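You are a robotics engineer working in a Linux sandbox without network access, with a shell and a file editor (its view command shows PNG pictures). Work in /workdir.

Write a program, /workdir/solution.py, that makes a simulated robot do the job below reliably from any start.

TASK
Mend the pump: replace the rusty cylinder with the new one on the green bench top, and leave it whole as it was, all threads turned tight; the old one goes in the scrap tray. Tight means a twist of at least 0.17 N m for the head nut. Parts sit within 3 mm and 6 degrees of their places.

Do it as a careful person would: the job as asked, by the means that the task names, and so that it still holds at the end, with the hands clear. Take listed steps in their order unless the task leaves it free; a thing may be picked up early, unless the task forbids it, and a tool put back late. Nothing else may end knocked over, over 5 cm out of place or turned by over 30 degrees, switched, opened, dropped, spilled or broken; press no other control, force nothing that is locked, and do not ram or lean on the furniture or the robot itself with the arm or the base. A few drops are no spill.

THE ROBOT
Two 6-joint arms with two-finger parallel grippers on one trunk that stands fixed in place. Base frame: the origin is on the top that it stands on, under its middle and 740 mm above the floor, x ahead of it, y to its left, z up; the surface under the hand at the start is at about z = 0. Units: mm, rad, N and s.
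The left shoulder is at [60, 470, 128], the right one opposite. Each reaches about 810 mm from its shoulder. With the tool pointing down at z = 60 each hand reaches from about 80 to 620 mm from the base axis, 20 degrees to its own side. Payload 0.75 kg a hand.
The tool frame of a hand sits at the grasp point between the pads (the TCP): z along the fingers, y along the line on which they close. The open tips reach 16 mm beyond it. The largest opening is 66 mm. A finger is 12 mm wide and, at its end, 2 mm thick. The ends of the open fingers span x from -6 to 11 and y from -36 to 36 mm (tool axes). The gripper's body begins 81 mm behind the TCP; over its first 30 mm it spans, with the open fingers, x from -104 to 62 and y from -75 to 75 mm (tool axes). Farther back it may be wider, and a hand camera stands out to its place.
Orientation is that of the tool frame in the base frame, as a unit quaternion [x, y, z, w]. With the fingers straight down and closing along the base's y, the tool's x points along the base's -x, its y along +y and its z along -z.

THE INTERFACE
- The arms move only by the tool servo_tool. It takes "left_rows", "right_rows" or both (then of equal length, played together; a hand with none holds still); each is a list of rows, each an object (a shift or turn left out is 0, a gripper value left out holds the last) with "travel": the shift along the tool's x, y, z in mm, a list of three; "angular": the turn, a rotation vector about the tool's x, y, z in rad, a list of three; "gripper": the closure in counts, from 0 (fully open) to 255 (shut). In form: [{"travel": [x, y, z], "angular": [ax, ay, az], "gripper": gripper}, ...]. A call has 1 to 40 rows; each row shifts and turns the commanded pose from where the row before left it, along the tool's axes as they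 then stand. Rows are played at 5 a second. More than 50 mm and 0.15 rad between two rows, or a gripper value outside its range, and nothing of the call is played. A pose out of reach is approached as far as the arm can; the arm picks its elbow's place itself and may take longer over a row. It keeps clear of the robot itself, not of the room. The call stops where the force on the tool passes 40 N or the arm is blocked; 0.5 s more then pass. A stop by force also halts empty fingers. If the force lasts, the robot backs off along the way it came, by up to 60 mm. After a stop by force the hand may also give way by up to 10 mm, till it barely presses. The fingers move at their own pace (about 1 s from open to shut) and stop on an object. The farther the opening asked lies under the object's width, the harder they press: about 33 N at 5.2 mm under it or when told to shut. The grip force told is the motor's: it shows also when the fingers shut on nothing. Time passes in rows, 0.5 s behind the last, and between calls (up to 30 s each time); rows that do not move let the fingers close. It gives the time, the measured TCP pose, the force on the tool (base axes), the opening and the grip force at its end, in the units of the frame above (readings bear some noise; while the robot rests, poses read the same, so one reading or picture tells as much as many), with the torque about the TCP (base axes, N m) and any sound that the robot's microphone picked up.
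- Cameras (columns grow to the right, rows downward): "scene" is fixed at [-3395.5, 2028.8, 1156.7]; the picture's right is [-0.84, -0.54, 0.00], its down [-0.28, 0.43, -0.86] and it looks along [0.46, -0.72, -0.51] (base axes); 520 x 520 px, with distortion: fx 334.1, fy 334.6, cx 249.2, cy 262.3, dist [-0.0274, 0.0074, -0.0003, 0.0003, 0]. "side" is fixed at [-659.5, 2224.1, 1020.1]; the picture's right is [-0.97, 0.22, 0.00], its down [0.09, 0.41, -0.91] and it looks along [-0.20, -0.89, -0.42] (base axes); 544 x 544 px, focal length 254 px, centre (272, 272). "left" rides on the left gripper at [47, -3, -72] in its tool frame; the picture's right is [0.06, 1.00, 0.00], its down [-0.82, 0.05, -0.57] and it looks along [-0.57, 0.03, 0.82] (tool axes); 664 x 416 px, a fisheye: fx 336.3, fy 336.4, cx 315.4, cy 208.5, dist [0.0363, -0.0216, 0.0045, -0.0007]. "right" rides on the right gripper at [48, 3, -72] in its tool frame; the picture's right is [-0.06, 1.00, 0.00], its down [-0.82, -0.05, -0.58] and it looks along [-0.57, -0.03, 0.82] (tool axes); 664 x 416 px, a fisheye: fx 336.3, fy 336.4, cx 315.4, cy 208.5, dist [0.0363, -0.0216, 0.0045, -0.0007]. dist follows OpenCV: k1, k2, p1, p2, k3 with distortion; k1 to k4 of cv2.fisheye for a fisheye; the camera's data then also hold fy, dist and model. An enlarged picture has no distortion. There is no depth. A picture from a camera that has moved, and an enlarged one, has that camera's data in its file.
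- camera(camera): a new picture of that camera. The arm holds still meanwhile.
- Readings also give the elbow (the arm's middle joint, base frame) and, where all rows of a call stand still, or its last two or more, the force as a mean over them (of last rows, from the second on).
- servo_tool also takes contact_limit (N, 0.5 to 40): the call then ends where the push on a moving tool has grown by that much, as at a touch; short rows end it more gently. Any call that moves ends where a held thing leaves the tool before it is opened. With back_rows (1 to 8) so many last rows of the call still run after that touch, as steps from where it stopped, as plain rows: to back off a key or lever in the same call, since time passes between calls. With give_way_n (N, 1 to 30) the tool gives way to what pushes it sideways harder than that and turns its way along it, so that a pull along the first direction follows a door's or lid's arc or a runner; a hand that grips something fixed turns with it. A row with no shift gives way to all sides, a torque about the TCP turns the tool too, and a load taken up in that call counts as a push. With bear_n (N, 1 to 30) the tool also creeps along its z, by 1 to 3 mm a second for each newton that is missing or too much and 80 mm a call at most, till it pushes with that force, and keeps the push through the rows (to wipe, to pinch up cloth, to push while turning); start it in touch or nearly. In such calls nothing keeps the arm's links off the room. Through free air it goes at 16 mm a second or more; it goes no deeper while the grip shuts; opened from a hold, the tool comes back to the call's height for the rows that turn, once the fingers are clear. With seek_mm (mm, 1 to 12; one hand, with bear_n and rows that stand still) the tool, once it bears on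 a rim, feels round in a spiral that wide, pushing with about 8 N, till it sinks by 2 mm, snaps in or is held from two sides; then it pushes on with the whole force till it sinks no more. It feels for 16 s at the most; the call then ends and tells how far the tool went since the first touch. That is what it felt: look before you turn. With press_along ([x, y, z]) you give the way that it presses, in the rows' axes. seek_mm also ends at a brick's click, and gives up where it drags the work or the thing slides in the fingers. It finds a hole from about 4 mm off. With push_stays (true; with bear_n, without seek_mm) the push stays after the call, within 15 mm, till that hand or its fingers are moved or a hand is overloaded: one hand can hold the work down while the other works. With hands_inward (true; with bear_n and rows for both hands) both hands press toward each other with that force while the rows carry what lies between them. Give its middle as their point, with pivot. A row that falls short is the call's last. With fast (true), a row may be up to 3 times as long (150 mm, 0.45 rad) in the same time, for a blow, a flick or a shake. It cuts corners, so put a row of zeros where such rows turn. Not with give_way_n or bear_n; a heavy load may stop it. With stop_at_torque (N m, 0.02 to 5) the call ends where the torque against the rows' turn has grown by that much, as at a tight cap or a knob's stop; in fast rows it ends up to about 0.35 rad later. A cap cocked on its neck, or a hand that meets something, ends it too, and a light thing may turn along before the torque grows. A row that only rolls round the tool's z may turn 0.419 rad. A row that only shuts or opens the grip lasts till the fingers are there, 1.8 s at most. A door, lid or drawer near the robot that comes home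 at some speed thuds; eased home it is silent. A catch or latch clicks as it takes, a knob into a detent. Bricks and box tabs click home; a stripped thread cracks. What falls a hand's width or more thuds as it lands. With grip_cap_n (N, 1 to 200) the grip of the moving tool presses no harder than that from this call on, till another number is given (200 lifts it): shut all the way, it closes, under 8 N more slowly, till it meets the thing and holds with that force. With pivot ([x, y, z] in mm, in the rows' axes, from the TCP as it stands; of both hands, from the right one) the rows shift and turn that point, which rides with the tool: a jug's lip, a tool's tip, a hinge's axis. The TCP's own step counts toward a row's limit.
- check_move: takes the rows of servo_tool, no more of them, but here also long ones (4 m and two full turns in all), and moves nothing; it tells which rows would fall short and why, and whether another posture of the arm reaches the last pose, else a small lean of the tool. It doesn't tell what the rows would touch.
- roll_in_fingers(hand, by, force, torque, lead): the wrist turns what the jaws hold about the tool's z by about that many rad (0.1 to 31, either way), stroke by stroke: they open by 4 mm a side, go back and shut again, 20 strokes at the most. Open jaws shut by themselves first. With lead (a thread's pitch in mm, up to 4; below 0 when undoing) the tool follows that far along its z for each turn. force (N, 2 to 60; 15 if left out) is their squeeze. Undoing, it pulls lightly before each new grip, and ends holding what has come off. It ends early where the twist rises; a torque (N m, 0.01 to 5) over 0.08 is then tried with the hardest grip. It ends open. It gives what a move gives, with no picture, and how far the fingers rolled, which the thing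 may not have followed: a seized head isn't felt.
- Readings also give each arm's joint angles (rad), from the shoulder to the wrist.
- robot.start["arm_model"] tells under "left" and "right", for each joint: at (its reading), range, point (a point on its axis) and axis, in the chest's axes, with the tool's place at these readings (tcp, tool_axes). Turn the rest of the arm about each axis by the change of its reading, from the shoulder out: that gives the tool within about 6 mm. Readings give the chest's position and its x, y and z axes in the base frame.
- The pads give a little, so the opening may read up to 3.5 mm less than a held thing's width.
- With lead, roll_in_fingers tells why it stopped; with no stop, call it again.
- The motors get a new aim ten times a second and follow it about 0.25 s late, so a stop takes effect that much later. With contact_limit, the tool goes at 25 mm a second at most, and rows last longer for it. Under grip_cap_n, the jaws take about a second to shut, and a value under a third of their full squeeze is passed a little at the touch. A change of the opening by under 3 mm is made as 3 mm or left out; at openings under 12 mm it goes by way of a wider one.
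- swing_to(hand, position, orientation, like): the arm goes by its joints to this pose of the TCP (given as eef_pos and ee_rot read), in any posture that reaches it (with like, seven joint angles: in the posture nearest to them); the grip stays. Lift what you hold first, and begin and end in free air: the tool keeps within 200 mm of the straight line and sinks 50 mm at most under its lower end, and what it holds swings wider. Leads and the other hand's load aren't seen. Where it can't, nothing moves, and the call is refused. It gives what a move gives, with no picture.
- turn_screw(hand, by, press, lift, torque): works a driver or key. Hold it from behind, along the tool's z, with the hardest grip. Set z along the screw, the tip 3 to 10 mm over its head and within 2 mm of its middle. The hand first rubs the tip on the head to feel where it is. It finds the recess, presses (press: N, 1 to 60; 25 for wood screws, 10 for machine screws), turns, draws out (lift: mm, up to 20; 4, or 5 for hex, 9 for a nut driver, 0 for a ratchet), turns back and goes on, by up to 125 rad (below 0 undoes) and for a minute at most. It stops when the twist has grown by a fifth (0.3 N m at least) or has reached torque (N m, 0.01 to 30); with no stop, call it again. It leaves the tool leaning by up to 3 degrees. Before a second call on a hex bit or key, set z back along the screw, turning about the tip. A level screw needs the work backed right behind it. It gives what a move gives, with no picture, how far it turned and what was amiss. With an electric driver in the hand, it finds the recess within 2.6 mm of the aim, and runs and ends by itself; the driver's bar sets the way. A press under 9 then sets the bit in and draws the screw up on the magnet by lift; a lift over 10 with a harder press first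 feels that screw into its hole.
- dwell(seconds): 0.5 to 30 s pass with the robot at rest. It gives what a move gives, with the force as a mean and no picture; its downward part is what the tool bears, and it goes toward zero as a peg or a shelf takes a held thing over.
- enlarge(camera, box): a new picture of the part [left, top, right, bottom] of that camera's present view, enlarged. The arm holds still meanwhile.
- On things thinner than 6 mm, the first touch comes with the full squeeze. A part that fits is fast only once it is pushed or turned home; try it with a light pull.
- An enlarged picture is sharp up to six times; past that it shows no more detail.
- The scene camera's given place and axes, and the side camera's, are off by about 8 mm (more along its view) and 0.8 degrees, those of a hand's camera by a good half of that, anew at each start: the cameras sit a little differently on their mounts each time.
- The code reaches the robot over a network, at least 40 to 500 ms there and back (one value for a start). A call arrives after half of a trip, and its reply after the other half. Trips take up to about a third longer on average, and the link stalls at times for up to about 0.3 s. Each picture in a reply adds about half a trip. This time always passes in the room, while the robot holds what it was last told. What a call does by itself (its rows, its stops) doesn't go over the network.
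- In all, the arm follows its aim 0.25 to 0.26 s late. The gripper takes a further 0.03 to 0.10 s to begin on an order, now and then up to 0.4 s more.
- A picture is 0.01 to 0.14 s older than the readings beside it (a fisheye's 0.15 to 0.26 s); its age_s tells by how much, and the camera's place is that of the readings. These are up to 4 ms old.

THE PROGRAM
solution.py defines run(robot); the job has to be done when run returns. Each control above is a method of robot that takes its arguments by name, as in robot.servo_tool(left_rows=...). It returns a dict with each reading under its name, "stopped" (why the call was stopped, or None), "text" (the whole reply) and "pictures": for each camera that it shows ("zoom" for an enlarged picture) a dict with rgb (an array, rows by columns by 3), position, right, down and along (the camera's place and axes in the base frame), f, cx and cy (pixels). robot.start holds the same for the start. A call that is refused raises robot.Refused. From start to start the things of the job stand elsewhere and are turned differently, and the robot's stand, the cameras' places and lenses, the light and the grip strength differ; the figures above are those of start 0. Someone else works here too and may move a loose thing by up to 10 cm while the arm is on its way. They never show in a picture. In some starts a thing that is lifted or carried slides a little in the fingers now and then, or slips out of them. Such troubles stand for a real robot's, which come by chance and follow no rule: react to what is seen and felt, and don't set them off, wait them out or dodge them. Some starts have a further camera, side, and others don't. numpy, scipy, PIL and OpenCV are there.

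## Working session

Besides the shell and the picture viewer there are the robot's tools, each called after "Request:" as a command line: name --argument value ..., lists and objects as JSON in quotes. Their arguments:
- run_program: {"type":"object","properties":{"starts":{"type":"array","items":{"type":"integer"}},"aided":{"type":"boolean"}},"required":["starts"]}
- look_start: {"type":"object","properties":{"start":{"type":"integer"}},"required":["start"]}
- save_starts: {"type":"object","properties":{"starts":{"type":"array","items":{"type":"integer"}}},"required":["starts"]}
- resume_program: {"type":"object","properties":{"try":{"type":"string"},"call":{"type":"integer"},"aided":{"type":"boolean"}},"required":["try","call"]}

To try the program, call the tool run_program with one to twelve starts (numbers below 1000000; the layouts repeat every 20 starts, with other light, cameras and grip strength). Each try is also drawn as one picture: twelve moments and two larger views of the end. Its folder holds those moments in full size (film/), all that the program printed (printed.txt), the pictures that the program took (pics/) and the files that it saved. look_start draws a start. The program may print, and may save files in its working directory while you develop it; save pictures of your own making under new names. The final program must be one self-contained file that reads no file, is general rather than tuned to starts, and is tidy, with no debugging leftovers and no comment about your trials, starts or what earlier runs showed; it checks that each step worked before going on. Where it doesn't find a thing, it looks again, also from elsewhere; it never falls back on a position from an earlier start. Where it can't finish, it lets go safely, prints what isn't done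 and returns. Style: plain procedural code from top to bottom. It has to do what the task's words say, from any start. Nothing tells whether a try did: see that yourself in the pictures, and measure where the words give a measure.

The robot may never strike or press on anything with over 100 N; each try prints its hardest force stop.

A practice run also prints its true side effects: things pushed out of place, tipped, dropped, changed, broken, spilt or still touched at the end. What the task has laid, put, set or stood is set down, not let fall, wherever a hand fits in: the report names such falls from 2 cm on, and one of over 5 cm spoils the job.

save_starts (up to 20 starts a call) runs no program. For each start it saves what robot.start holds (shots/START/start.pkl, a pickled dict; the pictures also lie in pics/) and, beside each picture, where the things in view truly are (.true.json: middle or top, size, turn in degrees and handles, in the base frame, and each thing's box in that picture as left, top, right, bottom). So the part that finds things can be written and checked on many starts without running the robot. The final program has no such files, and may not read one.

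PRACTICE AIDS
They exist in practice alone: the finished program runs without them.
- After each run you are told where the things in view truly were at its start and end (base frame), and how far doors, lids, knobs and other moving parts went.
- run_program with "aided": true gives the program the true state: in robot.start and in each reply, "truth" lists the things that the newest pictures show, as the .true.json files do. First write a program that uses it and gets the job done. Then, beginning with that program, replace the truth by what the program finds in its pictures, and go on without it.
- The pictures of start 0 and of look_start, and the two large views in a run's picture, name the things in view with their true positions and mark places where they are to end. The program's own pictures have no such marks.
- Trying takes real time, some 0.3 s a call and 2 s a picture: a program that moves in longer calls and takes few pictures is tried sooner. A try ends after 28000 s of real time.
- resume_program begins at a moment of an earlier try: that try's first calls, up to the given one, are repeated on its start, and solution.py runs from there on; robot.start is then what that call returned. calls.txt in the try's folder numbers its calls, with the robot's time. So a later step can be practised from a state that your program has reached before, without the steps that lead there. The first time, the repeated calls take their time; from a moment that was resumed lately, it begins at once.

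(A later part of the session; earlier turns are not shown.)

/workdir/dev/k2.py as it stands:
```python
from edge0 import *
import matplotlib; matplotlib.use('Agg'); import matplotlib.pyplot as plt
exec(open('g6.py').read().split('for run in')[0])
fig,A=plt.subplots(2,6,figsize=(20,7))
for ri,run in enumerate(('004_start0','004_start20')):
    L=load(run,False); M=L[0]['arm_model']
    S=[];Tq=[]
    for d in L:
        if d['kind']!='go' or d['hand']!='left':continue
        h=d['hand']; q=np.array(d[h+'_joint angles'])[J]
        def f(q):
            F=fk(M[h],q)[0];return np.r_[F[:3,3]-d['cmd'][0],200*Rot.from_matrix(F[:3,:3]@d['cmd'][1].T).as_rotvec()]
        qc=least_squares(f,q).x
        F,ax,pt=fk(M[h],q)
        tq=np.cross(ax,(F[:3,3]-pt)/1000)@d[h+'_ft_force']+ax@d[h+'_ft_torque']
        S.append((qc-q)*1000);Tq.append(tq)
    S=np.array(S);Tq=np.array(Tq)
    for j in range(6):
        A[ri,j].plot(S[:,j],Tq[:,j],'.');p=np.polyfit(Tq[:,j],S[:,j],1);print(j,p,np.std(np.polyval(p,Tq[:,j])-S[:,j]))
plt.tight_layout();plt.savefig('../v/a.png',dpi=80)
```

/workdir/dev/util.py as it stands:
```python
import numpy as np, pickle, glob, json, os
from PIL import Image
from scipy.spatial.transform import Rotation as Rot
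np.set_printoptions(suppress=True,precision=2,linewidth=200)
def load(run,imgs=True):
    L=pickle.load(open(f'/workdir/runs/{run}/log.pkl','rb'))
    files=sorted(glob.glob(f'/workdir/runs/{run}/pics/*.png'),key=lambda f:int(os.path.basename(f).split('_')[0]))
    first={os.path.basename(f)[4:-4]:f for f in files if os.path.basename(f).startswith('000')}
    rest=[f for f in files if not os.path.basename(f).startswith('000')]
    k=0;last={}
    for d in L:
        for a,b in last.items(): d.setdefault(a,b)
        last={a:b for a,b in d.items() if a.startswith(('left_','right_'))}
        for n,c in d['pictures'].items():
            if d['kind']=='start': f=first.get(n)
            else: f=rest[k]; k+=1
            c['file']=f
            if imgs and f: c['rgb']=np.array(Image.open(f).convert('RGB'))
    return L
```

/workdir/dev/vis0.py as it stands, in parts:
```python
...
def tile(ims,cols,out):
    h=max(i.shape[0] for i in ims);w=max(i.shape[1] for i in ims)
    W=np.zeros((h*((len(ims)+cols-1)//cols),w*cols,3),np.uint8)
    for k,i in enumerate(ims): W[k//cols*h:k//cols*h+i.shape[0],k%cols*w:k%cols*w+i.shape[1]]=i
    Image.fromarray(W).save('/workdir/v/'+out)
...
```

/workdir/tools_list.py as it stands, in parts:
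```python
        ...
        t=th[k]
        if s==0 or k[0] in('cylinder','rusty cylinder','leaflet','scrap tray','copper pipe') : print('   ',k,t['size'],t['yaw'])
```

```bash
cd /workdir/dev; sed -i '/matplotlib/d; /^fig,A/d; /^plt/d; s/A\[ri,j\].plot(S\[:,j\],Tq\[:,j\],.\..);//' k2.py; echo "    print(np.c_[S,Tq][:45:2])" >> k2.py; python3 k2.py
```

```text
0 [-2.92 -2.72] 2.3681199216175037
1 [10.81 -6.86] 12.021682288659617
2 [-2.49 -2.88] 3.584519108067725
3 [-3.59  5.17] 3.1617826150997312
4 [1.38 1.31] 4.169658630724586
5 [-57.49  -1.77] 3.3959143922795114
[[ -2.84   1.83   0.36   2.77   0.52  -0.3   -0.21  -0.62  -1.02  -0.05  -0.35  -0.04]
 [ -0.27 -19.93   2.04   3.75   2.55   2.15  -0.57  -0.28  -3.13  -0.29  -1.92  -0.02]
 [ -6.67 -19.15   1.56   5.31   5.88  -5.72   0.1   -0.07  -3.07   0.07  -2.49   0.01]
 [  0.65  10.46  -6.95   4.69  -5.16   2.07  -0.35   0.67   3.04  -0.19   2.11  -0.04]
 [ -3.96  12.52  -3.41   4.13  -0.8   -1.08  -0.01   0.08   1.75   0.07   1.61  -0.  ]
 [ -4.52  13.59  -7.11   7.42   7.05  -1.88   0.53   0.51   2.4   -0.11   1.36   0.06]
 [ -3.67 -11.53   6.82   6.55  -5.37  -4.35  -0.21  -0.33  -2.59   0.52  -1.05  -0.02]
 [  0.47  19.75 -14.38  -2.39   7.95  -0.14  -0.26   0.39   2.4   -0.13   1.08   0.  ]
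 [ -2.84  10.83  -5.64   9.77   0.52   1.7   -0.11   0.72   2.71   0.01   1.78  -0.06]
 [ -2.84   8.83  -1.64   3.77   0.52   1.7   -0.07   0.66   1.65  -0.09   0.97   0.02]
 [ -2.84   6.83   0.36   7.77   0.52   1.7   -0.28   0.08   0.99  -0.16   0.79  -0.01]
 [ -5.74 -17.42  -4.21   3.6    3.54  -7.19   0.23  -0.19  -3.16   0.09  -2.18   0.04]
 [ -5.24 -13.95 -15.8    4.38  10.6    2.44   0.35   1.2    0.98   0.21  -0.12  -0.04]
 [ -0.74   6.67  -5.31   9.16  -1.28   1.47  -0.36   0.81   2.27  -0.27   1.18  -0.06]
 [ -6.69  14.84 -10.85   8.8    6.07 -10.19   0.26   0.68   3.16   0.04   1.93   0.05]
 [ -1.34 -21.12   1.7    1.6   -0.26   3.18   0.06   0.04  -3.08  -0.01  -2.26  -0.02]
 [ -6.21 -16.42   2.74   0.88  -0.16  -6.5    0.34  -0.49  -2.62   0.25  -1.61   0.01]
 [ -3.72 -20.17   4.77   8.16  -1.99  -4.31   0.22  -0.46  -3.11   0.04  -1.93   0.06]
 [ -7.1  -10.84   7.39   8.58  -4.   -10.24  -0.    -0.53  -1.97  -0.06  -1.04   0.01]
 [  0.95   9.24  -6.96   3.75   4.06   3.85   0.42   0.79   3.09   0.28   1.86  -0.05]
 [ -2.86  15.04 -16.27   8.04  10.02  -0.07   0.47   1.08   3.11   0.15   1.76   0.04]
 [ -1.1  -14.9   -1.1    2.1    7.76  -0.55   0.1   -0.34  -2.55   0.04  -1.76  -0.05]
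 [  0.4  -22.82   4.2    5.19  -2.74  -1.69  -0.31   0.12  -2.99  -0.12  -2.2   -0.04]]
0 [-2.63 -1.63] 3.1019772030724457
1 [ 8.8  -6.24] 13.01712324731308
2 [-2.5  -4.89] 3.7706361360652187
3 [-9.68  3.79] 3.2697774024283808
4 [1.48 2.08] 4.36344390852134
5 [-67.87  -0.83] 3.909127138845855
[[ -2.71   3.97   0.44   3.72   1.36  -1.37  -0.11  -0.8   -1.42   0.01  -0.58  -0.05]
 [ -4.14 -21.78   4.15   5.7    0.35  -2.91  -0.27  -0.2   -2.95  -0.1   -1.86  -0.03]
 [ -6.62 -21.16   0.87   7.26   7.64  -3.86   0.33   0.31  -2.32   0.26  -2.16   0.03]
 [ -1.41  14.46 -13.65   2.64   1.59  -0.17   0.18   0.86   3.12   0.1    2.07  -0.03]
 [ -4.08  12.81  -6.57   2.08   4.11  -5.4    0.29   0.86   3.14   0.18   2.15  -0.01]
 [  0.48  17.54 -12.78   2.33   8.86  -4.13   0.76   1.     2.7   -0.09   1.24   0.04]
 [  8.19  -7.12  -0.05 -11.18  -7.56  16.05  -0.33   0.41  -1.93   0.34  -1.06  -0.03]
 [ -2.69  19.73 -17.06   1.56   8.71  -3.49   0.05   0.26   2.26   0.09   1.08  -0.02]
 [ -4.71  13.97 -12.56   7.72   3.36  -1.37   0.08   0.28   1.8    0.     1.24   0.02]
 [ -4.71   8.97  -8.56   7.72   7.36  -1.37   0.18  -0.9   -1.02   0.15  -0.21  -0.01]
 [ -4.71   6.97  -8.56   3.72   5.36  -1.37   0.18  -1.    -1.09   0.03  -0.23   0.03]
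 [ -1.62 -22.29   0.91   3.55  -1.66  -3.25   0.17  -0.58  -3.13  -0.01  -1.92   0.03]
 [ -5.11 -17.8  -13.69   2.32   8.4    0.38   0.01   1.73   1.16   0.03  -0.27  -0.02]
 [ -0.61   4.82  -8.21   6.11   3.54   2.42   0.12   0.86   2.66   0.04   1.4   -0.03]
 [ -3.55  11.95  -9.72   5.75   3.88  -4.25  -0.02   0.58   2.87  -0.08   1.76   0.05]
 [ -2.22 -22.96   1.8    3.55  -0.46   4.13   0.02  -0.52  -3.18   0.02  -2.    -0.02]
 [ -6.08 -16.3    1.88   2.83   0.64  -4.56   0.07  -0.37  -2.7    0.12  -1.73   0.02]
 [ -6.59 -25.03   7.88   9.11  -7.19  -0.37   0.34  -0.31  -3.16   0.1   -2.08  -0.03]
 [ -5.96 -10.71   4.51   6.52  -4.2   -7.3    0.2   -0.4   -2.06   0.06  -1.15   0.08]
 [  3.07   9.37  -3.84  -1.3   -2.12  -0.21  -0.51   1.22   3.24  -0.17   1.71   0.01]
 [ -4.73  13.17 -10.16   9.99   4.84  -2.13   0.18   0.6    2.86   0.04   1.83   0.03]
 [  2.02 -10.75  -0.99   0.04   3.56   3.39  -0.14   0.12  -1.47  -0.05  -1.41  -0.05]
 [  1.54 -22.68   2.3    3.14  -2.94  -0.74  -0.13  -0.4   -2.91   0.01  -1.84  -0.  ]]
```

```bash
mkdir -p /workdir/src; cd /workdir/src; cat > a_geom.py <<'E'
"""Replace the rusty cylinder of a twin-head compressor pump with the new one.

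All places are in the pump's frame: the origin is on the bench under its middle, x runs along a head's studs, y from
head to head and z up. Units are mm, rad and N. The arms' readings are only rough, so the true pose of a hand comes
from fitting the edges of the pump's known shape to the pictures of that hand's camera.
"""
import cv2
import numpy as np
from scipy.optimize import least_squares
from scipy.spatial import ConvexHull
from scipy.spatial.transform import Rotation

inv = np.linalg.inv
norm = np.linalg.norm


class Trouble(Exception):
    """A step could not be finished."""


# ---------------------------------------------------------------- poses

def pose_of(place=(0, 0, 0), turn=(0, 0, 0)):
    pose = np.eye(4)
    pose[:3, :3] = cv2.Rodrigues(np.array(turn, float))[0]
    pose[:3, 3] = place
    return pose


def nudge(step):
    return pose_of(step[:3], step[3:])


def shifted(pose, x=0, y=0, z=0):
    return pose_of((x, y, z)) @ pose


def stepped(pose, step):
    """The pose shifted and turned about its own origin, in the outer axes."""
    new = pose_of(turn=step[3:]) @ pose
    new[:3, 3] = pose[:3, 3] + step[:3]
    return new


def gap(start, end):
    """The step that takes one pose to the other."""
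    turn = Rotation.from_matrix(end[:3, :3] @ start[:3, :3].T).as_rotvec()
    return np.r_[end[:3, 3] - start[:3, 3], turn]


def carry(pose, points):
    return points @ pose[:3, :3].T + pose[:3, 3]


def yaw_of(pose):
    return np.arctan2(-pose[0, 1], pose[1, 1])


def tilt_of(pose):
    return np.arccos(np.clip(pose[2, 2], -1, 1))


def upright(place, yaw=0):
    return pose_of(place, (0, 0, yaw))


def hand_at(place, yaw=0, lean=0):
    """A tool that points down, with its camera looking towards yaw; a lean raises the camera's view."""
    return upright(place, yaw) @ pose_of(turn=(0, np.pi - lean, 0))


def grid(*axes):
    """All steps made of the given values of x, y, z and the three turns."""
    return np.stack(np.meshgrid(*axes, indexing="ij"), -1).reshape(-1, 6).astype(float)


def span(half, step):
    return np.arange(-half, half + step / 2, step)


E
cat > b_shapes.py <<'E'
# ---------------------------------------------------------------- shapes
# A thing has edges (points with tangents), rods (round bars, seen by their outline) and convex solids that hide.

HEAD_Y, STUD_X, STUD_TOP = 95, 39, 197
BLOCK_TOP, PLATE_Z, COVER_TOP, PORT_TOP, PIPE_Z = 100, 150, 184, 189, 226
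CYLINDER_R, CYLINDER_H, NUT_H, STACK_H = 27.5, 50, 20, 34
TIP = 16


def line(start, end, count):
    start, end = np.array(start, float), np.array(end, float)
    points = np.linspace(start, end, count + 2)[1:-1]
    return np.c_[points, np.tile((end - start) / norm(end - start), (count, 1))]


def ring(x, y, z, radius, count):
    angle = np.arange(count) * 2 * np.pi / count
    cos, sin = np.cos(angle), np.sin(angle)
    return np.c_[x + radius * cos, y + radius * sin, z + 0 * cos, -sin, cos, 0 * cos]


def oblong(x, y, z, spacing):
    corners = [(-x, -y, z), (x, -y, z), (x, y, z), (-x, y, z)]
    return [line(a, b, int(norm(np.subtract(a, b)) / spacing)) for a, b in zip(corners, corners[1:] + corners[:1])]


def hull(points):
    return np.unique(ConvexHull(points).equations.round(5), axis=0)


def block(xs, ys, zs):
    return hull([(x, y, z) for x in xs for y in ys for z in zs])


def post(x, y, radius, zs):
    return hull(np.vstack([ring(x, y, z, radius, 16)[:, :3] for z in zs]))


def thing(edges=(), solids=(), rods=(), pose=np.eye(4)):
    return {"edges": np.vstack([np.zeros((0, 6)), *edges]), "solids": list(solids), "rods": list(rods), "pose": pose}


def pump_body():
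    edges = oblong(65.1, 170.1, 8, 6) + [ring(x, y, 8.5, 3.5, 8) for x in (-55, 55) for y in (-158, 158)]
    motor = np.vstack([ring(0, 52, y, 45, 16)[:, [0, 2, 1]] for y in (-160, 160)])
    solids = [block((-65, 65), (-170, 170), (0, 8)), hull(motor), block((-50, -40), (-40, 40), (30, 72))]
    rods = []
    for y in (-HEAD_Y, HEAD_Y):
        solids.append(block((-48, 48), (y - 34, y + 34), (8, BLOCK_TOP)))
        rods += [((x, y, BLOCK_TOP + 3), (x, y, STUD_TOP - 6), 2.9, 12) for x in (-STUD_X, STUD_X)]
    return thing(edges, solids, rods)


def stack_shape(pose):
    """Valve plate, gasket and cover as they lie on each other; the origin is under the plate's middle."""
    edges = [ring(0, 0, 39.2, 9.6, 24)] + oblong(51.15, 29.2, 8, 6)
    for side in (-1, 1):
        edges.append(line((side * 50, -28, STACK_H), (side * 50, 28, STACK_H), 16))
        for a, b in ((-50, -22.6), (-12.6, 12.6), (22.6, 50)):
            edges.append(line((a, side * 27.95, STACK_H), (b, side * 27.95, STACK_H), 7))
        for x in (12.55, 15.65, 19.55, 22.65):
            edges.append(line((side * x, -28, STACK_H), (side * x, 28, STACK_H), 8))
    solids = [block((-50, 50), (-28, 28), (0, STACK_H)), block((-51.2, 51.2), (-29.2, 29.2), (8, 12)),
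              post(0, 0, 9.5, (STACK_H, 39))]
    return thing(edges, solids, pose=pose)


def nut_shape(pose):
    edges = [ring(0, 0, NUT_H, 12, 32), ring(0, 0, NUT_H, 2.95, 12)]
    return thing(edges, [post(0, 0, 12.3, (10, NUT_H)), post(0, 0, 7.5, (0, 10))], pose=pose)


def cylinder_shape(pose):
    edges = [ring(0, 0, CYLINDER_H, CYLINDER_R, 48), ring(0, 0, CYLINDER_H, 23.5, 48)]
    return thing(edges, [post(0, 0, CYLINDER_R, (0, CYLINDER_H))], pose=pose)


def pipe_shape(pose):
    """The origin is in the middle of the bar, which runs along y; the legs point down."""
    rods = [((0, -78, 0), (0, 78, 0), 5, 30)]
    solids = [hull(np.vstack([ring(0, 0, y, 5.1, 16)[:, [0, 2, 1]] for y in (-92, 92)]))]
    for y in (-HEAD_Y, HEAD_Y):
        rods.append(((0, y, -16), (0, y, -46), 5, 8))
        solids.append(post(0, y, 5.1, (-50, -4)))
    return thing([], solids, rods, pose)


def finger_shape(opening, pose):
    edges, solids = [], []
    for side in (-1, 1):
        flip = np.array([1, side, 1])
        out = np.array([0, opening / 2, 0])
        for a, b, count in (((7, -0.1, TIP), (0.5, -0.1, TIP), 8), ((-1.17, -0.1, TIP), (-23.1, 6.07, -45), 30),
                            ((8.65, 2, TIP), (16, 17.53, -20), 16)):
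            edges.append(line((a + out) * flip, (b + out) * flip, count))
        blade = [(9.7, -0.8, 17), (-2.2, -0.8, 17), (9.7, 3, 17), (-2.2, 3, 17),
                 (22.5, 5.4, -45), (-24.5, 5.4, -45), (22.5, 30, -45), (-24.5, 30, -45)]
        solids.append(hull((blade + out) * flip))
        solids.append(block((-25, 33), (side * (opening / 2 + 4.5), side * (opening / 2 + 45)), (-80, -42)))
    return thing(edges, solids, pose=pose)


E
cat > c_vision.py <<'E'
# ---------------------------------------------------------------- seeing

def project(picture, points):
    """Pixels of points that are given in the camera's axes."""
    x, y, z = np.moveaxis(points, -1, 0)
    if picture.get("model") == "fisheye":
        radius = np.hypot(x, y) + 1e-9
        angle = np.arctan2(radius, z)
        scale = angle * np.polyval([*picture["dist"][::-1], 1], np.minimum(angle, 1.6) ** 2) / radius
    else:
        scale = 1 / np.maximum(z, 1e-3)
    return np.stack([picture["cx"] + picture["f"] * scale * x,
                     picture["cy"] + picture.get("fy", picture["f"]) * scale * y], -1)


def in_view(picture, pixels):
    height, width = picture["rgb"].shape[:2]
    return (pixels > 3).all(-1) & (pixels[..., 0] < width - 4) & (pixels[..., 1] < height - 4)


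def sample(image, pixels):
    flat = np.clip(pixels, -9, 9999).astype(np.float32).reshape(len(pixels), -1, 2)
    values = cv2.remap(image, flat[..., 0], flat[..., 1], cv2.INTER_CUBIC, borderMode=cv2.BORDER_REPLICATE)
    return values.reshape(*pixels.shape[:-1], -1)


def hidden(points, eye, things):
    """Which points have a solid between them and the eye."""
    covered = np.zeros(len(points), bool)
    for other in things:
        back = inv(other["pose"])
        local = carry(back, points)
        towards = carry(back, eye) - local
        for planes in other["solids"]:
            room = -0.3 - planes[:, 3] - local @ planes[:, :3].T
            rate = towards @ planes[:, :3].T
            rate[np.abs(rate) < 1e-9] = 1e-9
            reach = room / rate
            covered |= np.where(rate < 0, reach, 0).max(1) < np.where(rate > 0, reach, 1).min(1).clip(max=1)
    return covered


def outline(shape, eye):
    """A thing's edges and the outlines of its rods, as points and tangents in the outer frame."""
    parts = [shape["edges"]]
    eye = carry(inv(shape["pose"]), eye)
    for start, end, radius, count in shape["rods"]:
        axis = line(start, end, count)
        across = np.cross(axis[0, 3:], eye - start)
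        towards = np.cross(across, axis[0, 3:])
        near = min(radius / norm(across), 1)
        for side in (-1, 1):
            offset = radius * (near * towards + side * np.sqrt(1 - near ** 2) * across) / norm(across)
            parts.append(axis + np.r_[offset, 0, 0, 0])
    edges = np.vstack(parts)
    return np.c_[carry(shape["pose"], edges[:, :3]), edges[:, 3:] @ shape["pose"][:3, :3].T]


def visible_edges(picture, shapes, screens):
    eye = picture["eye"][:3, 3]
    edges = np.vstack([outline(shape, eye) for shape in shapes])
    edges = edges[in_view(picture, project(picture, carry(inv(picture["eye"]), edges[:, :3])))]
    return edges[~hidden(edges[:, :3], eye, screens)]


def edge_pixels(picture, points, tangents):
    pixels = project(picture, points)
    along = project(picture, points + 0.1 * tangents) - pixels
    return pixels, along / (norm(along, axis=-1, keepdims=True) + 1e-9)


def nearest_edges(picture, pixels, along, reach):
    """How far across each expected edge the picture has one, and whether it has."""
    if "smooth" not in picture:
        picture["smooth"] = cv2.GaussianBlur(picture["rgb"].astype(np.float32), (0, 0), 0.6)
    across = along @ [[0, 1], [-1, 0]]
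    steps = span(reach + 1.5, 0.5)
    probes = pixels[:, None] + steps[:, None] * across[:, None]
    profile = sum(sample(picture["smooth"], probes + k * along[:, None]) for k in (-1.5, 0, 1.5)) / 3
    slope = norm(profile[:, 2:] - profile[:, :-2], axis=2) / np.sqrt(3)
    before, peak, after, steps = slope[:, :-2], slope[:, 1:-1], slope[:, 2:], steps[2:-2]
    merit = np.sqrt(peak) * np.exp(-0.5 * (steps / (0.6 * reach)) ** 2)
    merit *= (peak >= before) & (peak > after) & (peak > 3.5)
    best = np.arange(len(pixels)), merit.argmax(1)
    fine = 0.25 * (before - after)[best] / np.minimum((before - 2 * peak + after)[best], -1e-6)
    return across, steps[best[1]] + fine, merit[best] > 0


def fit(picture, shapes, screens, pivot, doubt, start=np.zeros(6), reaches=(5, 4, 3, 2, 2)):
    """Move shapes as one until their edges lie on the picture's.

    The step is taken in the pivot's axes, and doubt is how large each of its six parts is expected to be. Gives the
    motion, the share and number of edge points that then agree, and the step's covariance.
    """
    step = np.array(start, float)
    motion = pivot @ nudge(step) @ inv(pivot)
    moved = [{**shape, "pose": motion @ shape["pose"]} for shape in shapes]
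    others = [other for other in screens if not any(other is shape for shape in shapes)]
    edges = visible_edges(picture, moved, others + (moved if screens else []))
    weights = np.diag(1 / np.square(doubt))
    if len(edges) < 12:
        return {"motion": motion, "share": 0.0, "count": 0, "spread": inv(weights)}
    back = inv(motion @ pivot)
    points, tangents = carry(back, edges[:, :3]), edges[:, 3:] @ back[:3, :3].T
    to_camera = inv(picture["eye"]) @ pivot
    for reach in reaches:
        view = to_camera @ nudge(step)
        pixels, along = edge_pixels(picture, carry(view, points), tangents @ view[:3, :3].T)
        across, miss, found = nearest_edges(picture, pixels, along, reach)
        found &= in_view(picture, pixels)
        slopes = np.stack([((project(picture, carry(to_camera @ nudge(step + d), points)) - pixels) * across).sum(1)
                           for d in np.eye(6) * 1e-4], 1) / 1e-4
        change = np.zeros(6)
        for _ in range(4):
            trust = found / (1 + ((miss - slopes @ change) / (reach / 4)) ** 2) / 0.8 ** 2
            spread = inv(slopes.T * trust @ slopes + weights)
            change = spread @ (slopes.T * trust @ miss - weights @ (step - start))
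        step += change
        agree = found & (np.abs(miss - slopes @ change) < 0.8)
    return {"motion": pivot @ nudge(step) @ inv(pivot), "share": agree.mean(), "count": agree.sum(), "spread": spread}


def edge_directions(picture, blur):
    """For each pixel the doubled angle of its edge, as a vector that is the longer the clearer the edge."""
    if ("directions", blur) not in picture:
        image = cv2.GaussianBlur(picture["rgb"].astype(np.float32), (0, 0), 0.8)
        right, down = cv2.Sobel(image, -1, 1, 0) / 8, cv2.Sobel(image, -1, 0, 1) / 8
        doubled = np.dstack([(down ** 2 - right ** 2).mean(2), (-2 * right * down).mean(2)])
        doubled /= norm(doubled, axis=2, keepdims=True) + 25
        picture["directions", blur] = cv2.GaussianBlur(doubled, (0, 0), blur) * picture["open"][..., None]
    return picture["directions", blur]


def likely_steps(picture, edges, pivot, steps, count, blur=1.5):
    """Of many steps in the pivot's axes, the few distinct ones that lay the edges best on the picture's."""
    back = inv(pivot)
    points, tangents = carry(back, edges[:, :3]), edges[:, 3:] @ back[:3, :3].T
    to_camera = inv(picture["eye"]) @ pivot
    directions = edge_directions(picture, blur)
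    scores, marks = [], []
    for part in np.array_split(steps, 1 + len(steps) * len(edges) // 300000):
        turns = (to_camera[:3, :3] @ Rotation.from_rotvec(part[:, 3:]).as_matrix()).transpose(0, 2, 1)
        pixels, along = edge_pixels(picture, points @ turns + carry(to_camera, part[:, :3])[:, None], tangents @ turns)
        seen = in_view(picture, pixels)
        column, row = np.moveaxis(np.rint(pixels * seen[..., None]).astype(int), -1, 0)
        x, y = np.moveaxis(along, -1, 0)
        found = directions[row, column]
        scores.append((seen * (found[..., 0] * (x * x - y * y) + found[..., 1] * 2 * x * y)).sum(1))
        marks.append(pixels[:, ::max(1, len(edges) // 5)])
    scores, marks, best = np.concatenate(scores), np.concatenate(marks), []
    for _ in range(count):
        index = scores.argmax()
        best.append(steps[index])
        scores[norm(marks - marks[index], axis=2).max(1) < 4 * blur] = -np.inf
    return best


def search(picture, shapes, screens, pivot, doubt, steps, count=3, blur=1.5):
    """The best fit that starts from one of the most likely steps."""
    edges = visible_edges(picture, shapes, screens)
    starts = likely_steps(picture, edges, pivot, steps, count, blur) if len(edges) else steps[:1]
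    return max((fit(picture, shapes, screens, pivot, doubt, start) for start in starts), key=lambda f: f["count"])


def open_pixels(picture, opening, mount):
    """Which pixels the fingers leave free."""
    height, width = picture["rgb"].shape[:2]
    column, row = np.meshgrid(np.arange(0, width, 4) + 1.5, np.arange(0, height, 4) + 1.5)
    rays = pixel_rays(picture, np.c_[column.ravel(), row.ravel()])
    covered = hidden(rays * 200, np.zeros(3), [finger_shape(opening, inv(mount))]).reshape(column.shape)
    return cv2.resize((~covered).astype(np.uint8), (width, height), interpolation=cv2.INTER_NEAREST)


def pixel_rays(picture, pixels):
    flat = (pixels - [picture["cx"], picture["cy"]]) / [picture["f"], picture.get("fy", picture["f"])]
    radius = norm(flat, axis=-1, keepdims=True) + 1e-9
    angle = np.arctan(radius)
    if picture.get("model") == "fisheye":
        for _ in range(8):
            angle = radius / np.polyval([*picture["dist"][::-1], 1], angle ** 2)
    return np.concatenate([np.sin(angle) * flat / radius, np.cos(angle)], -1)


E
cat > d_arm.py <<'E'
# ---------------------------------------------------------------- the arms

JOINTS = [0, 1, 3, 4, 5, 6]
FRICTION = np.array([3, 17, 8, 3, 4.5, 4.5]) * 1e-3
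CALIBRATION_DOUBT = np.array([300, 300, 2, 0.003, 0.003, 0.5, 1e-4, 0.04, 0.04, 0.05, 0.05, 0.05, 0.012, 0.012])


def new_arm(robot, name):
    """What is known of an arm: its chain, readings, aim, friction and calibration."""
    model, picture = robot.start["arm_model"][name], robot.start["pictures"][name]
    axes = np.array(model["axis"])[JOINTS]
    tool = pose_of(model["tcp"], Rotation.from_matrix(np.transpose(model["tool_axes"])).as_rotvec())
    chest = pose_of(robot.start["chest position"])
    view = Rotation.from_matrix(np.transpose([picture["right"], picture["down"], picture["along"]]))
    hand = pose_of(robot.start[name + "_eef_pos"], Rotation.from_quat(robot.start[name + "_ee_rot"]).as_rotvec())
    arm = {"robot": robot, "name": name, "side": 1 if name == "left" else -1, "tool": chest @ tool,
           "axes": axes / norm(axes, axis=1, keepdims=True), "points": carry(chest, np.array(model["point"])[JOINTS]),
           "zero": np.array(model["at"])[JOINTS], "range": np.array(model["range"])[JOINTS],
           "mount": inv(hand) @ pose_of(picture["position"], view.as_rotvec()),
           "calibration": np.zeros(len(CALIBRATION_DOUBT)), "sightings": [], "local": None, "load": None,
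           "friction": FRICTION.copy(), "aim doubt": np.full(6, 0.004)}
    note_readings(arm, robot.start)
    arm["aim"] = arm["joints"]
    return arm


def note_readings(arm, reply):
    name = arm["name"]
    arm["joints"] = np.array(reply[name + "_joint angles"])[JOINTS]
    arm["opening"], arm["squeeze"] = reply[name + "_grip_width"], reply[name + "_finger_force"]
    arm["force"], arm["reply"] = np.array(reply[name + "_ft_force"]), reply


def chain(arm, joints):
    """The tool's pose in the base frame, and each joint's axis and a point on it."""
    pose, axes, points = np.eye(4), np.empty((6, 3)), np.empty((6, 3))
    for k, (axis, point, angle) in enumerate(zip(arm["axes"], arm["points"], joints - arm["zero"])):
        axes[k], points[k] = pose[:3, :3] @ axis, carry(pose, point)
        turn = pose_of(turn=axis * angle)
        turn[:3, 3] = point - turn[:3, :3] @ point
        pose = pose @ turn
    return pose @ arm["tool"], axes, points


def jacobian(pose, axes, points):
    return np.vstack([np.cross(axes, pose[:3, 3] - points).T, axes.T])


def solve_chain(arm, pose, joints):
    for _ in range(40):
        links = chain(arm, joints)
        miss = gap(links[0], pose)
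        if norm(miss[:3]) < 0.01 and norm(miss[3:]) < 1e-4:
            return joints
        change = np.linalg.solve(jacobian(*links), miss)
        joints = joints + change / max(1, np.abs(change).max() / 0.3)
    return None


def joint_errors(arm, joints, calibration):
    """By how much the joints truly differ from their readings: an offset each, and sag at shoulder and elbow."""
    points = chain(arm, joints)[2][:, :2]
    levers = np.array([norm(points[4] - points[1]) / 400 - 1, norm(points[4] - points[2]) / 290 - 1])
    return calibration[6:12] + np.r_[0, calibration[12:] * levers, 0, 0, 0]


def true_joints(arm, joints):
    errors = joint_errors(arm, joints, arm["calibration"])
    if arm["local"]:
        seen_at, rest = arm["local"]
        errors = errors + rest * np.exp(-np.sum((joints - seen_at)[:5] ** 2) / 0.4 ** 2)
    return joints + errors


def tool_pose(arm):
    return nudge(arm["calibration"][:6]) @ chain(arm, true_joints(arm, arm["joints"]))[0]


def joints_for(arm, pose, near):
    """The readings at which the tool truly has this pose, or None if it is out of reach."""
    true = solve_chain(arm, inv(nudge(arm["calibration"][:6])) @ pose, true_joints(arm, near))
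    if true is None:
        return None
    joints = true
    for _ in range(3):
        joints = joints + true - true_joints(arm, joints)
    inside = (joints > arm["range"][:, 0] + 0.03) & (joints < arm["range"][:, 1] - 0.03)
    return joints if inside.all() else None


def calibrate(arm, pose):
    """Take in that the tool has been seen at this pose."""
    arm["sightings"].append((arm["joints"], pose))
    if len(arm["sightings"]) > 24:
        joints = np.array([joints for joints, _ in arm["sightings"]])
        nearest = (norm(joints[:, None] - joints, axis=2) + np.tri(len(joints)) * 9).min(1)
        del arm["sightings"][nearest.argmin()]
    scale = np.array([1, 1, 1, 300, 300, 300]) / 0.7
    for _ in range(3):
        calibration = arm["calibration"]
        base = nudge(calibration[:6])
        rows, misses = [np.diag(1 / CALIBRATION_DOUBT)], [-calibration / CALIBRATION_DOUBT]
        for joints, seen in arm["sightings"]:
            errors = joint_errors(arm, joints, calibration)
            tool, axes, points = chain(arm, joints + errors)
            tool = base @ tool
            by_joint = jacobian(tool, axes @ base[:3, :3].T, carry(base, points))
            by_turn = jacobian(tool, np.eye(3), base[:3, 3])
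            levers = joint_errors(arm, joints, np.r_[np.zeros(12), 1, 1])[1:3]
            miss = gap(tool, seen) * scale
            trust = (1 + (norm(miss) / 4) ** 2) ** -0.5 if len(arm["sightings"]) > 6 else 1
            rows.append(np.c_[np.eye(6, 3), by_turn, by_joint, by_joint[:, 1:3] * levers] * scale[:, None] * trust)
            misses.append(miss * trust)
        arm["calibration"] = calibration + np.linalg.lstsq(np.vstack(rows), np.concatenate(misses))[0]
    expected = arm["joints"] + joint_errors(arm, arm["joints"], arm["calibration"])
    true = solve_chain(arm, inv(nudge(arm["calibration"][:6])) @ pose, expected)
    arm["local"] = None if true is None else (arm["joints"], true - expected)


def play(arm, aims, gripper=None, **options):
    """Send the arm through these joint aims; gives whether it was not stopped."""
    rows, poses = [], [chain(arm, aim)[0] for aim in [arm["aim"], *aims]]
    for start, end in zip(poses, poses[1:]):
        step = gap(start, end)
        parts = int(max(norm(step[:3]) / 49, norm(step[3:]) / 0.148)) + 1
        for part in range(parts):
            back = stepped(start, step * part / parts)[:3, :3].T
            rows.append({"travel": list(back @ step[:3] / parts), "angular": list(back @ step[3:] / parts)})
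    if gripper is not None:
        rows[0]["gripper"] = gripper
    arm["aim"] = aims[-1]
    for first in range(0, len(rows), 40):
        reply = arm["robot"].servo_tool(**{arm["name"] + "_rows": rows[first:first + 40]}, **options)
        note_readings(arm, reply)
        if reply["stopped"] or "out of reach" in reply["text"]:
            forget_aim(arm)
            return False
    return True


def forget_aim(arm):
    arm["aim"], arm["aim doubt"] = arm["joints"], 2 * FRICTION


def joint_path(arm, poses, pace, start=None):
    """Joint readings along straight lines through the poses, or None if a part of them is out of reach."""
    path = [arm["joints"] if start is None else start]
    here = nudge(arm["calibration"][:6]) @ chain(arm, true_joints(arm, path[0]))[0]
    for pose in poses:
        step = gap(here, pose)
        count = int(max(norm(step[:3]) / pace, norm(step[3:]) / min(0.13, pace / 150))) + 1
        for part in range(1, count + 1):
            path.append(joints_for(arm, stepped(here, step * part / count), path[-1]))
            if path[-1] is None:
                return None
        here = pose
    return path


def follow(arm, path, free=True, gripper=None):
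    """Run along a joint path, leading each joint by its friction, and let the joints rest at its end."""
    at, way, aims = path[0], np.zeros(6), []
    for joints in path[1:]:
        moving = np.abs(joints - at) > 0.0006
        way = np.where(moving, np.sign(joints - at), way)
        if not aims:
            aims.append(at + way * arm["friction"])
        at = np.where(moving, joints, at)
        aims.append(at + way * arm["friction"])
    if not play(arm, [*aims, aims[-1], at], gripper):
        return False
    if free:
        learn_friction(arm, way, arm["joints"] - at, np.abs(at - path[0]))
    return True


def learn_friction(arm, way, overshoot, distance):
    """Share a free move's error between the aim, which is not read back, and the joints' friction."""
    way = way * (np.abs(overshoot + way * distance) > 0.0012) + way * (distance > 0.004) * (np.abs(overshoot + way * distance) <= 0.0012)
    doubt = arm["aim doubt"] ** 2 + (0.01 * norm(distance[:3])) ** 2 + 0.0008 ** 2
    gain = np.abs(way) * doubt / (doubt + (0.001 + 0.1 * FRICTION) ** 2)
    arm["aim"] = arm["aim"] + gain * overshoot
    arm["aim doubt"] = np.sqrt(doubt * (1 - gain))
    arm["friction"] = np.clip(arm["friction"] - 0.3 * (1 - gain) * way * overshoot, FRICTION / 3, FRICTION * 2)


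def move(arm, *poses, pace=30, free=True, gripper=None):
    path = joint_path(arm, poses, pace)
    if path is None:
        raise Trouble(f"the {arm['name']} hand cannot reach {poses[-1][:3, 3].round()}")
    return follow(arm, path, free, gripper)


def counts(opening):
    return float(np.clip(255 * (1 - opening / 66), 0, 255))


def set_fingers(arm, opening, **options):
    rows = [{"gripper": counts(opening)}, {}]
    note_readings(arm, arm["robot"].servo_tool(**{arm["name"] + "_rows": rows}, **options))


E
cat > e_look.py <<'E'
# ---------------------------------------------------------------- looking

HAND_DOUBT = np.array([3, 3, 3, 0.012, 0.012, 0.012])


def snapshot(arm):
    """A new picture, with the camera's pose as the readings give it and with what the hand holds."""
    picture = arm["robot"].camera(camera=arm["name"])["pictures"][arm["name"]]
    picture["open"] = open_pixels(picture, arm["opening"], arm["mount"])
    place_eye(arm, picture)
    return picture


def place_eye(arm, picture):
    tool = tool_pose(arm)
    picture["eye"] = tool @ arm["mount"]
    picture["hand"] = [finger_shape(arm["opening"], tool)]
    if arm["load"]:
        arm["load"]["pose"] = tool @ arm["grip"]
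        picture["hand"].append(arm["load"])


def find_mount(arm, picture):
    """Correct the camera's place on the hand by where it sees the open fingers."""
    picture = {**picture, "eye": arm["mount"], "open": np.ones(picture["rgb"].shape[:2])}
    fingers = finger_shape(arm["opening"], np.eye(4))
    steps = grid(span(10, 1), span(10, 1), span(10, 1), 0, 0, 0)
    found = search(picture, [fingers], [], arm["mount"], [5, 5, 5, 0.008, 0.008, 0.008], steps, blur=2)
    if found["share"] > 0.7:
        arm["mount"] = inv(found["motion"]) @ arm["mount"]
    return found["share"] > 0.7


def landmarks(scene):
    return [shape for shape in scene.values() if shape.get("fixed")]


def locate(arm, scene, picture, wide=False):
    """Find the hand's true pose by the pump in its picture; gives whether that worked."""
    screens = [*scene.values(), *picture["hand"]]
    pivot = picture["eye"]
    if wide:
        steps = grid(0, 0, 0, span(0.1, 0.007), span(0.1, 0.007), span(0.075, 0.025))
        found = search(picture, landmarks(scene), screens, pivot, HAND_DOUBT * 4, steps, 5, 2)
    else:
        found = fit(picture, landmarks(scene), screens, pivot, HAND_DOUBT)
    if found["share"] < 0.7 and not wide:
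        steps = grid(span(6, 2), span(6, 2), 0, span(0.03, 0.006), span(0.03, 0.006), 0)
        found = max(found, search(picture, landmarks(scene), screens, pivot, HAND_DOUBT, steps),
                    key=lambda f: f["count"])
    picture["eye"] = inv(found["motion"]) @ picture["eye"]
    screens[len(scene):] = [{**shape, "pose": inv(found["motion"]) @ shape["pose"]} for shape in picture["hand"]]
    final = fit(picture, landmarks(scene), screens, picture["eye"], HAND_DOUBT, reaches=(3, 2, 2))
    good = final["share"] > 0.55 and final["count"] > 60
    before = tool_pose(arm)  # DEV
    if good:
        calibrate(arm, inv(final["motion"]) @ picture["eye"] @ inv(arm["mount"]))
    place_eye(arm, picture)
    trace("locate", arm, scene, picture, f"{final['share']:.2f} {final['count']} {mm(gap(before, tool_pose(arm)))}")  # DEV
    return good


def look(arm, scene, wide=False):
    picture = snapshot(arm)
    picture["located"] = locate(arm, scene, picture, wide)
    return picture


def whole_pump():
    scene = {"body": pump_body(), "pipe": pipe_shape(upright((0, 0, PIPE_Z)))}
    for side in (-1, 1):
        y = side * HEAD_Y
        scene["cylinder", side] = cylinder_shape(upright((0, y, BLOCK_TOP)))
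        scene["stack", side] = stack_shape(upright((0, y, PLATE_Z)))
        for end in (-1, 1):
            scene["nut", side, end] = nut_shape(upright((end * STUD_X, y, COVER_TOP)))
    for shape in scene.values():
        shape["fixed"] = True
    return scene


def find_pump(arm, scene, picture):
    """Search the whole picture for the pump and tie the arm's frame to it."""
    tops = np.vstack([outline(shape, np.array([0, 0, 1e4])) for shape in landmarks(scene)])
    tops = tops[tops[:, 2] > COVER_TOP - 1][::3]
    under = picture["eye"][:3, 3] * (1, 1, 0)
    steps = grid(span(160, 4), span(240, 4), 0, 0, 0, span(0.18, 0.06)) + np.r_[under + (60, 0, 0), 0, 0, 0]
    best = None
    for step in likely_steps(picture, tops, np.eye(4), steps, 6, 2.5):
        view = {**picture, "eye": inv(nudge(step)) @ picture["eye"]}
        screens = [*scene.values(), finger_shape(arm["opening"], view["eye"] @ inv(arm["mount"]))]
        heads = pose_of((0, arm["side"] * HEAD_Y, COVER_TOP))
        tilts = grid(0, 0, span(12, 6), span(0.1, 0.02), span(0.1, 0.02), span(0.03, 0.03))
        found = search(view, landmarks(scene), screens, heads, HAND_DOUBT * 4, tilts, 3, 2.5)
        view["eye"] = inv(found["motion"]) @ view["eye"]
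        found = fit(view, landmarks(scene), screens, heads, HAND_DOUBT * 4)
        if best is None or found["count"] > best[0]["count"]:
            best = found, inv(found["motion"]) @ view["eye"]
    found, eye = best
    trace("find pump", arm, scene, {**picture, "eye": eye}, f"{found['share']:.2f} {found['count']}")  # DEV
    if found["share"] < 0.6 or found["count"] < 150:
        return False
    calibrate(arm, eye @ inv(arm["mount"]))
    return True


E
cat > y_dev.py <<'E'
# ---------------------------------------------------------------- dev harness
import pickle, time, copy, traceback
np.set_printoptions(suppress=True, precision=2, linewidth=200)
LOG = []
DEV = {"calls": 0, "pics": 0, "clock": 0}


def mm(step):
    return f"{np.round(step[:3], 1)} {np.degrees(step[3:]).round(1)}"


def say(*a):
    print(f"[{DEV['calls']} p{DEV['pics']}]", *a)


def trace(kind, arm, scene, picture, text, extra=()):
    say("  ", kind, arm["name"], text)
    LOG.append({"kind": kind, "hand": arm["name"], "pic": picture.get("id"), "call": DEV["calls"], "text": text,
                "eye": picture["eye"].copy(), "mount": arm["mount"], "opening": arm["opening"], "joints": arm["joints"],
                "cam": {k: v for k, v in picture.items() if k in ("f", "fy", "cx", "cy", "dist", "model")},
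                "scene": {k: dict(v) for k, v in scene.items()}, "held": [dict(v) for v in picture["hand"]],
                "extra": [dict(v) for v in extra], "truth": picture.get("truth")})


class Spy:
    def __init__(self, robot):
        self.robot, self.start, self.Refused = robot, robot.start, robot.Refused

    def __getattr__(self, name):
        def call(**k):
            r = getattr(self.robot, name)(**k)
            DEV["calls"] += 1
            for c in r["pictures"].values():
                DEV["pics"] += 1
                c["id"] = DEV["pics"]
                c["truth"] = r.get("truth")
            odd = [l for l in r["text"].split("\n") if not l.startswith(("clock", "left_", "right_", "chest", "left joints", "right joints", "truth"))]
            if name not in ("camera", "enlarge") and (odd or r["stopped"]):
                say("  !", name, r["stopped"], odd)
            LOG.append({"kind": "call", "name": name, "call": DEV["calls"], "args": k,
                        "reply": {a: b for a, b in r.items() if a not in ("pictures", "text")}})
            return r
        return call


def checkpoint(name, state):
    def strip(o):
        if isinstance(o, Spy):
            return "ROBOT"
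        return None
    with open(f"ck_{name}.pkl", "wb") as f:
        p = pickle.Pickler(f)
        p.persistent_id = strip
        p.dump(state)
    say("CHECKPOINT", name)


def restore(path, robot):
    with open(path, "rb") as f:
        p = pickle.Unpickler(f)
        p.persistent_load = lambda i: robot
        return p.load()


def truth(picture, *names):
    t = picture.get("truth") or []
    if isinstance(t, dict):
        t = t.get("things", [])
    say("   truth", [(x["name"], x.get("centre"), x.get("yaw"), x.get("tilt")) for x in t if x["name"] in names])


def run(robot):
    try:
        main(Spy(robot))
    except BaseException:
        traceback.print_exc(file=__import__("sys").stdout)
    pickle.dump(LOG, open("log.pkl", "wb"))
E
cat > ../build.sh <<'E'
#!/bin/bash
# usage: build.sh experiment.py
cd /workdir
cat src/[a-h]_*.py "$1" src/y_dev.py > solution.py && python3 -m py_compile solution.py
E
chmod +x ../build.sh; cd ../dev; cat > t1.py <<'E'
import sys,time,pickle,glob; sys.path.insert(0,'/workdir')
from solution import *
from util import load
class R: pass
for s in range(0):
    r=R();r.start=pickle.load(open(f'/workdir/shots/{s}/start.pkl','rb'))
    for h in('left','right'):
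        a=new_arm(r,h);m0=a['mount'];t=time.time();ok=find_mount(a,r.start['pictures'][h]);print(s,h,ok,mm(gap(m0,a['mount'])),round(time.time()-t,1))
for run in('004_start20','004_start0'):
    L=load(run);r=R();r.start=L[0]
    for h in('left','right'):
        a=new_arm(r,h);print(find_mount(a,r.start['pictures'][h]),a['mount'][:3,3]);sc=whole_pump();n=0
        for d in L:
            if d['kind']!='cam' or d['hand']!=h: continue
            note_readings(a,d);p=d['pictures'][h];p['open']=open_pixels(p,a['opening'],a['mount']);place_eye(a,p);t=time.time()
            if n==0: find_pump(a,sc,p)
            else: locate(a,sc,p,n<3)
            n+=1
            if n<5:print(time.time()-t)
            if n>22:break
        print(a['calibration'][:3],a['calibration'][3:]*1000)
E
echo "" > /workdir/dev/empty.py; /workdir/build.sh dev/empty.py; python3 t1.py
```

```text
True [ 43.33  -7.43 -71.73]
[0 p0]    find pump left 0.84 338
2.8447518348693848
[0 p0]    locate left 0.81 398 [-0.4  0.1 -0.1] [ 0.1 -0.  -0. ]
0.47836780548095703
[0 p0]    locate left 0.84 261 [0.4 0.6 0.6] [-0.  -0.1  0. ]
0.33353352546691895
[0 p0]    locate left 0.84 275 [ 0.8 -0.6  0.6] [-0.   0.4 -0. ]
0.030655860900878906
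[0 p0]    locate left 0.92 298 [-0.4  0.2 -0.4] [ 0.2 -0.1  0. ]
[0 p0]    locate left 0.87 561 [-0.1 -0.5 -0.7] [ 0.3 -0.   0. ]
[0 p0]    locate left 0.85 556 [ 0.6 -0.3  0.3] [-0.  -0.1  0.1]
[0 p0]    locate left 0.85 422 [-0.7 -0.4  0.6] [ 0.  -0.2 -0.2]
[0 p0]    locate left 0.87 419 [ 0.2 -0.3 -0.5] [ 0.1 -0.1  0.1]
[0 p0]    locate left 0.81 492 [ 0.  -0.2 -0.1] [0.2 0.1 0.1]
[0 p0]    locate left 0.88 552 [-0.4 -0.7  0.1] [ 0.2  0.  -0. ]
[0 p0]    locate left 0.84 486 [0.2 0.4 0.6] [-0.2  0.3  0.1]
[0 p0]    locate left 0.78 400 [ 1.7 -0.4 -0.9] [-0.6  0.  -0.2]
[0 p0]    locate left 0.78 135 [ 0.5  4.  -4.5] [-1.4  0.2  0.2]
[0 p0]    locate left 0.83 536 [-0.4 -0.7 -0. ] [0.  0.  0.1]
[0 p0]    locate left 0.85 396 [-0.3  0.4  0.4] [-0.1  0.  -0.1]
[0 p0]    locate left 0.85 359 [ 0.3 -0.7 -0.2] [-0.1  0.   0.2]
[0 p0]    locate left 0.85 338 [ 0.1  0.4 -0. ] [ 0.1 -0.1  0. ]
[0 p0]    locate left 0.87 308 [-0.6 -0.2 -0.1] [ 0.1  0.1 -0.1]
[0 p0]    locate left 0.84 216 [-0.  -0.4  0. ] [-0.1  0.   0. ]
[0 p0]    locate left 0.83 386 [0.2 0.8 0.4] [0.1 0.  0. ]
[0 p0]    locate left 0.78 276 [ 0.5 -0.1 -0.4] [-0.1  0.1 -0. ]
[0 p0]    locate left 0.81 266 [-0.5  0.2  0. ] [ 0.   0.1 -0. ]
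[-162.99   21.42   -0.4 ] [-2.19 -2.18 13.23  0.    4.65 -6.74 48.43 33.54 26.03 -0.81  5.88]
True [ 51.37   2.82 -73.26]
[0 p0]    find pump right 0.83 439
3.0616657733917236
[0 p0]    locate right 0.83 292 [-0.5 -0.2 -0.1] [-0.2  0.2  0.2]
0.38240575790405273
[0 p0]    locate right 0.88 576 [ 0.3 -0.3  0.3] [-0.2 -0.  -0.2]
0.6454100608825684
[0 p0]    locate right 0.82 401 [-0.7  0.2  0.6] [-0.1  0.   0.1]
0.03570151329040527
[0 p0]    locate right 0.89 264 [ 0.1 -0.1  0.2] [-0.3 -0.  -0. ]
[-163.22   21.61    0.1 ] [  0.48   0.94 -11.82   0.    -7.94   4.2   40.23  31.38 -10.25   0.63   3.55]
True [ 49.68  -6.2  -73.67]
[0 p0]    find pump left 0.78 328
2.805769205093384
[0 p0]    locate left 0.77 401 [-0.7 -0.1  0. ] [-0.2 -0.   0.1]
0.49455738067626953
[0 p0]    locate left 0.83 266 [ 0.5  0.2 -0.4] [ 0. -0.  0.]
0.34239840507507324
[0 p0]    locate left 0.81 344 [ 1.2 -0.3  1.1] [-0.1  0.2  0.2]
0.03499579429626465
[0 p0]    locate left 0.93 321 [-0.1  0.1  0.3] [-0.1 -0.1  0. ]
[0 p0]    locate left 0.82 527 [-0.2 -0.8 -1. ] [ 0.3  0.  -0.1]
[0 p0]    locate left 0.82 537 [0.3 0.5 0.4] [-0.  -0.   0.1]
[0 p0]    locate left 0.83 404 [ 0.   0.3 -0.1] [ 0.1 -0.1 -0.1]
[0 p0]    locate left 0.86 464 [ 0.2 -0.9 -0.7] [ 0.1 -0.   0.1]
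[0 p0]    locate left 0.80 485 [-0.2 -0.1 -0.3] [ 0.2  0.1 -0. ]
[0 p0]    locate left 0.84 529 [ 0.2 -0.1  0.1] [0. 0. 0.]
[0 p0]    locate left 0.80 468 [0.3 0.4 0.7] [0.1 0.2 0. ]
[0 p0]    locate left 0.70 359 [-1.1 -0.7 -0.7] [-1.2 -0.5  0.4]
[0 p0]    locate left 0.83 230 [ 0.   4.  -1.4] [-0.8  0.  -0.1]
[0 p0]    locate left 0.83 535 [ 0.2 -0.4 -0.8] [-0.1  0.   0.1]
[0 p0]    locate left 0.81 421 [-0.1  0.   0.3] [-0.1 -0.2 -0.1]
[0 p0]    locate left 0.84 411 [-0.2 -0.3 -0. ] [0.  0.1 0. ]
[0 p0]    locate left 0.81 380 [0.3 0.3 0.4] [ 0.  -0.1  0. ]
[0 p0]    locate left 0.85 362 [-0.1  0.1 -0.5] [0.1 0.  0. ]
[0 p0]    locate left 0.85 318 [0.1 0.1 0.7] [-0.1  0.  -0. ]
[0 p0]    locate left 0.81 416 [-0.7 -0.  -0.6] [ 0.1  0.1 -0.1]
[0 p0]    locate left 0.83 343 [ 0.8 -0.2  0.5] [-0.1  0.1  0.1]
[0 p0]    locate left 0.80 326 [ 0.1  0.  -0.8] [ 0.  0. -0.]
[-162.35   22.51    1.22] [-1.56 -4.06 14.75  0.    6.12 -3.18 49.36 27.82 24.74 -5.74  4.06]
True [ 46.88   3.09 -66.58]
[0 p0]    find pump right 0.80 436
2.910362958908081
[0 p0]    locate right 0.84 293 [-0.1  0.1 -0.2] [-0.   0.1 -0.1]
0.361130952835083
[0 p0]    locate right 0.85 559 [0.6 0.3 0.1] [-0.2 -0.   0. ]
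0.610675573348999
[0 p0]    locate right 0.86 379 [ 0.9 -0.4  0.3] [-0.2 -0.2  0.1]
0.03174304962158203
[0 p0]    locate right 0.87 250 [-0.4  0.6  1.1] [-0.5 -0.1 -0. ]
[-162.29   22.89   -0.29] [  0.92   0.26 -11.03   0.   -12.25   7.2   40.44  32.76  -8.13   2.16   2.21]
```

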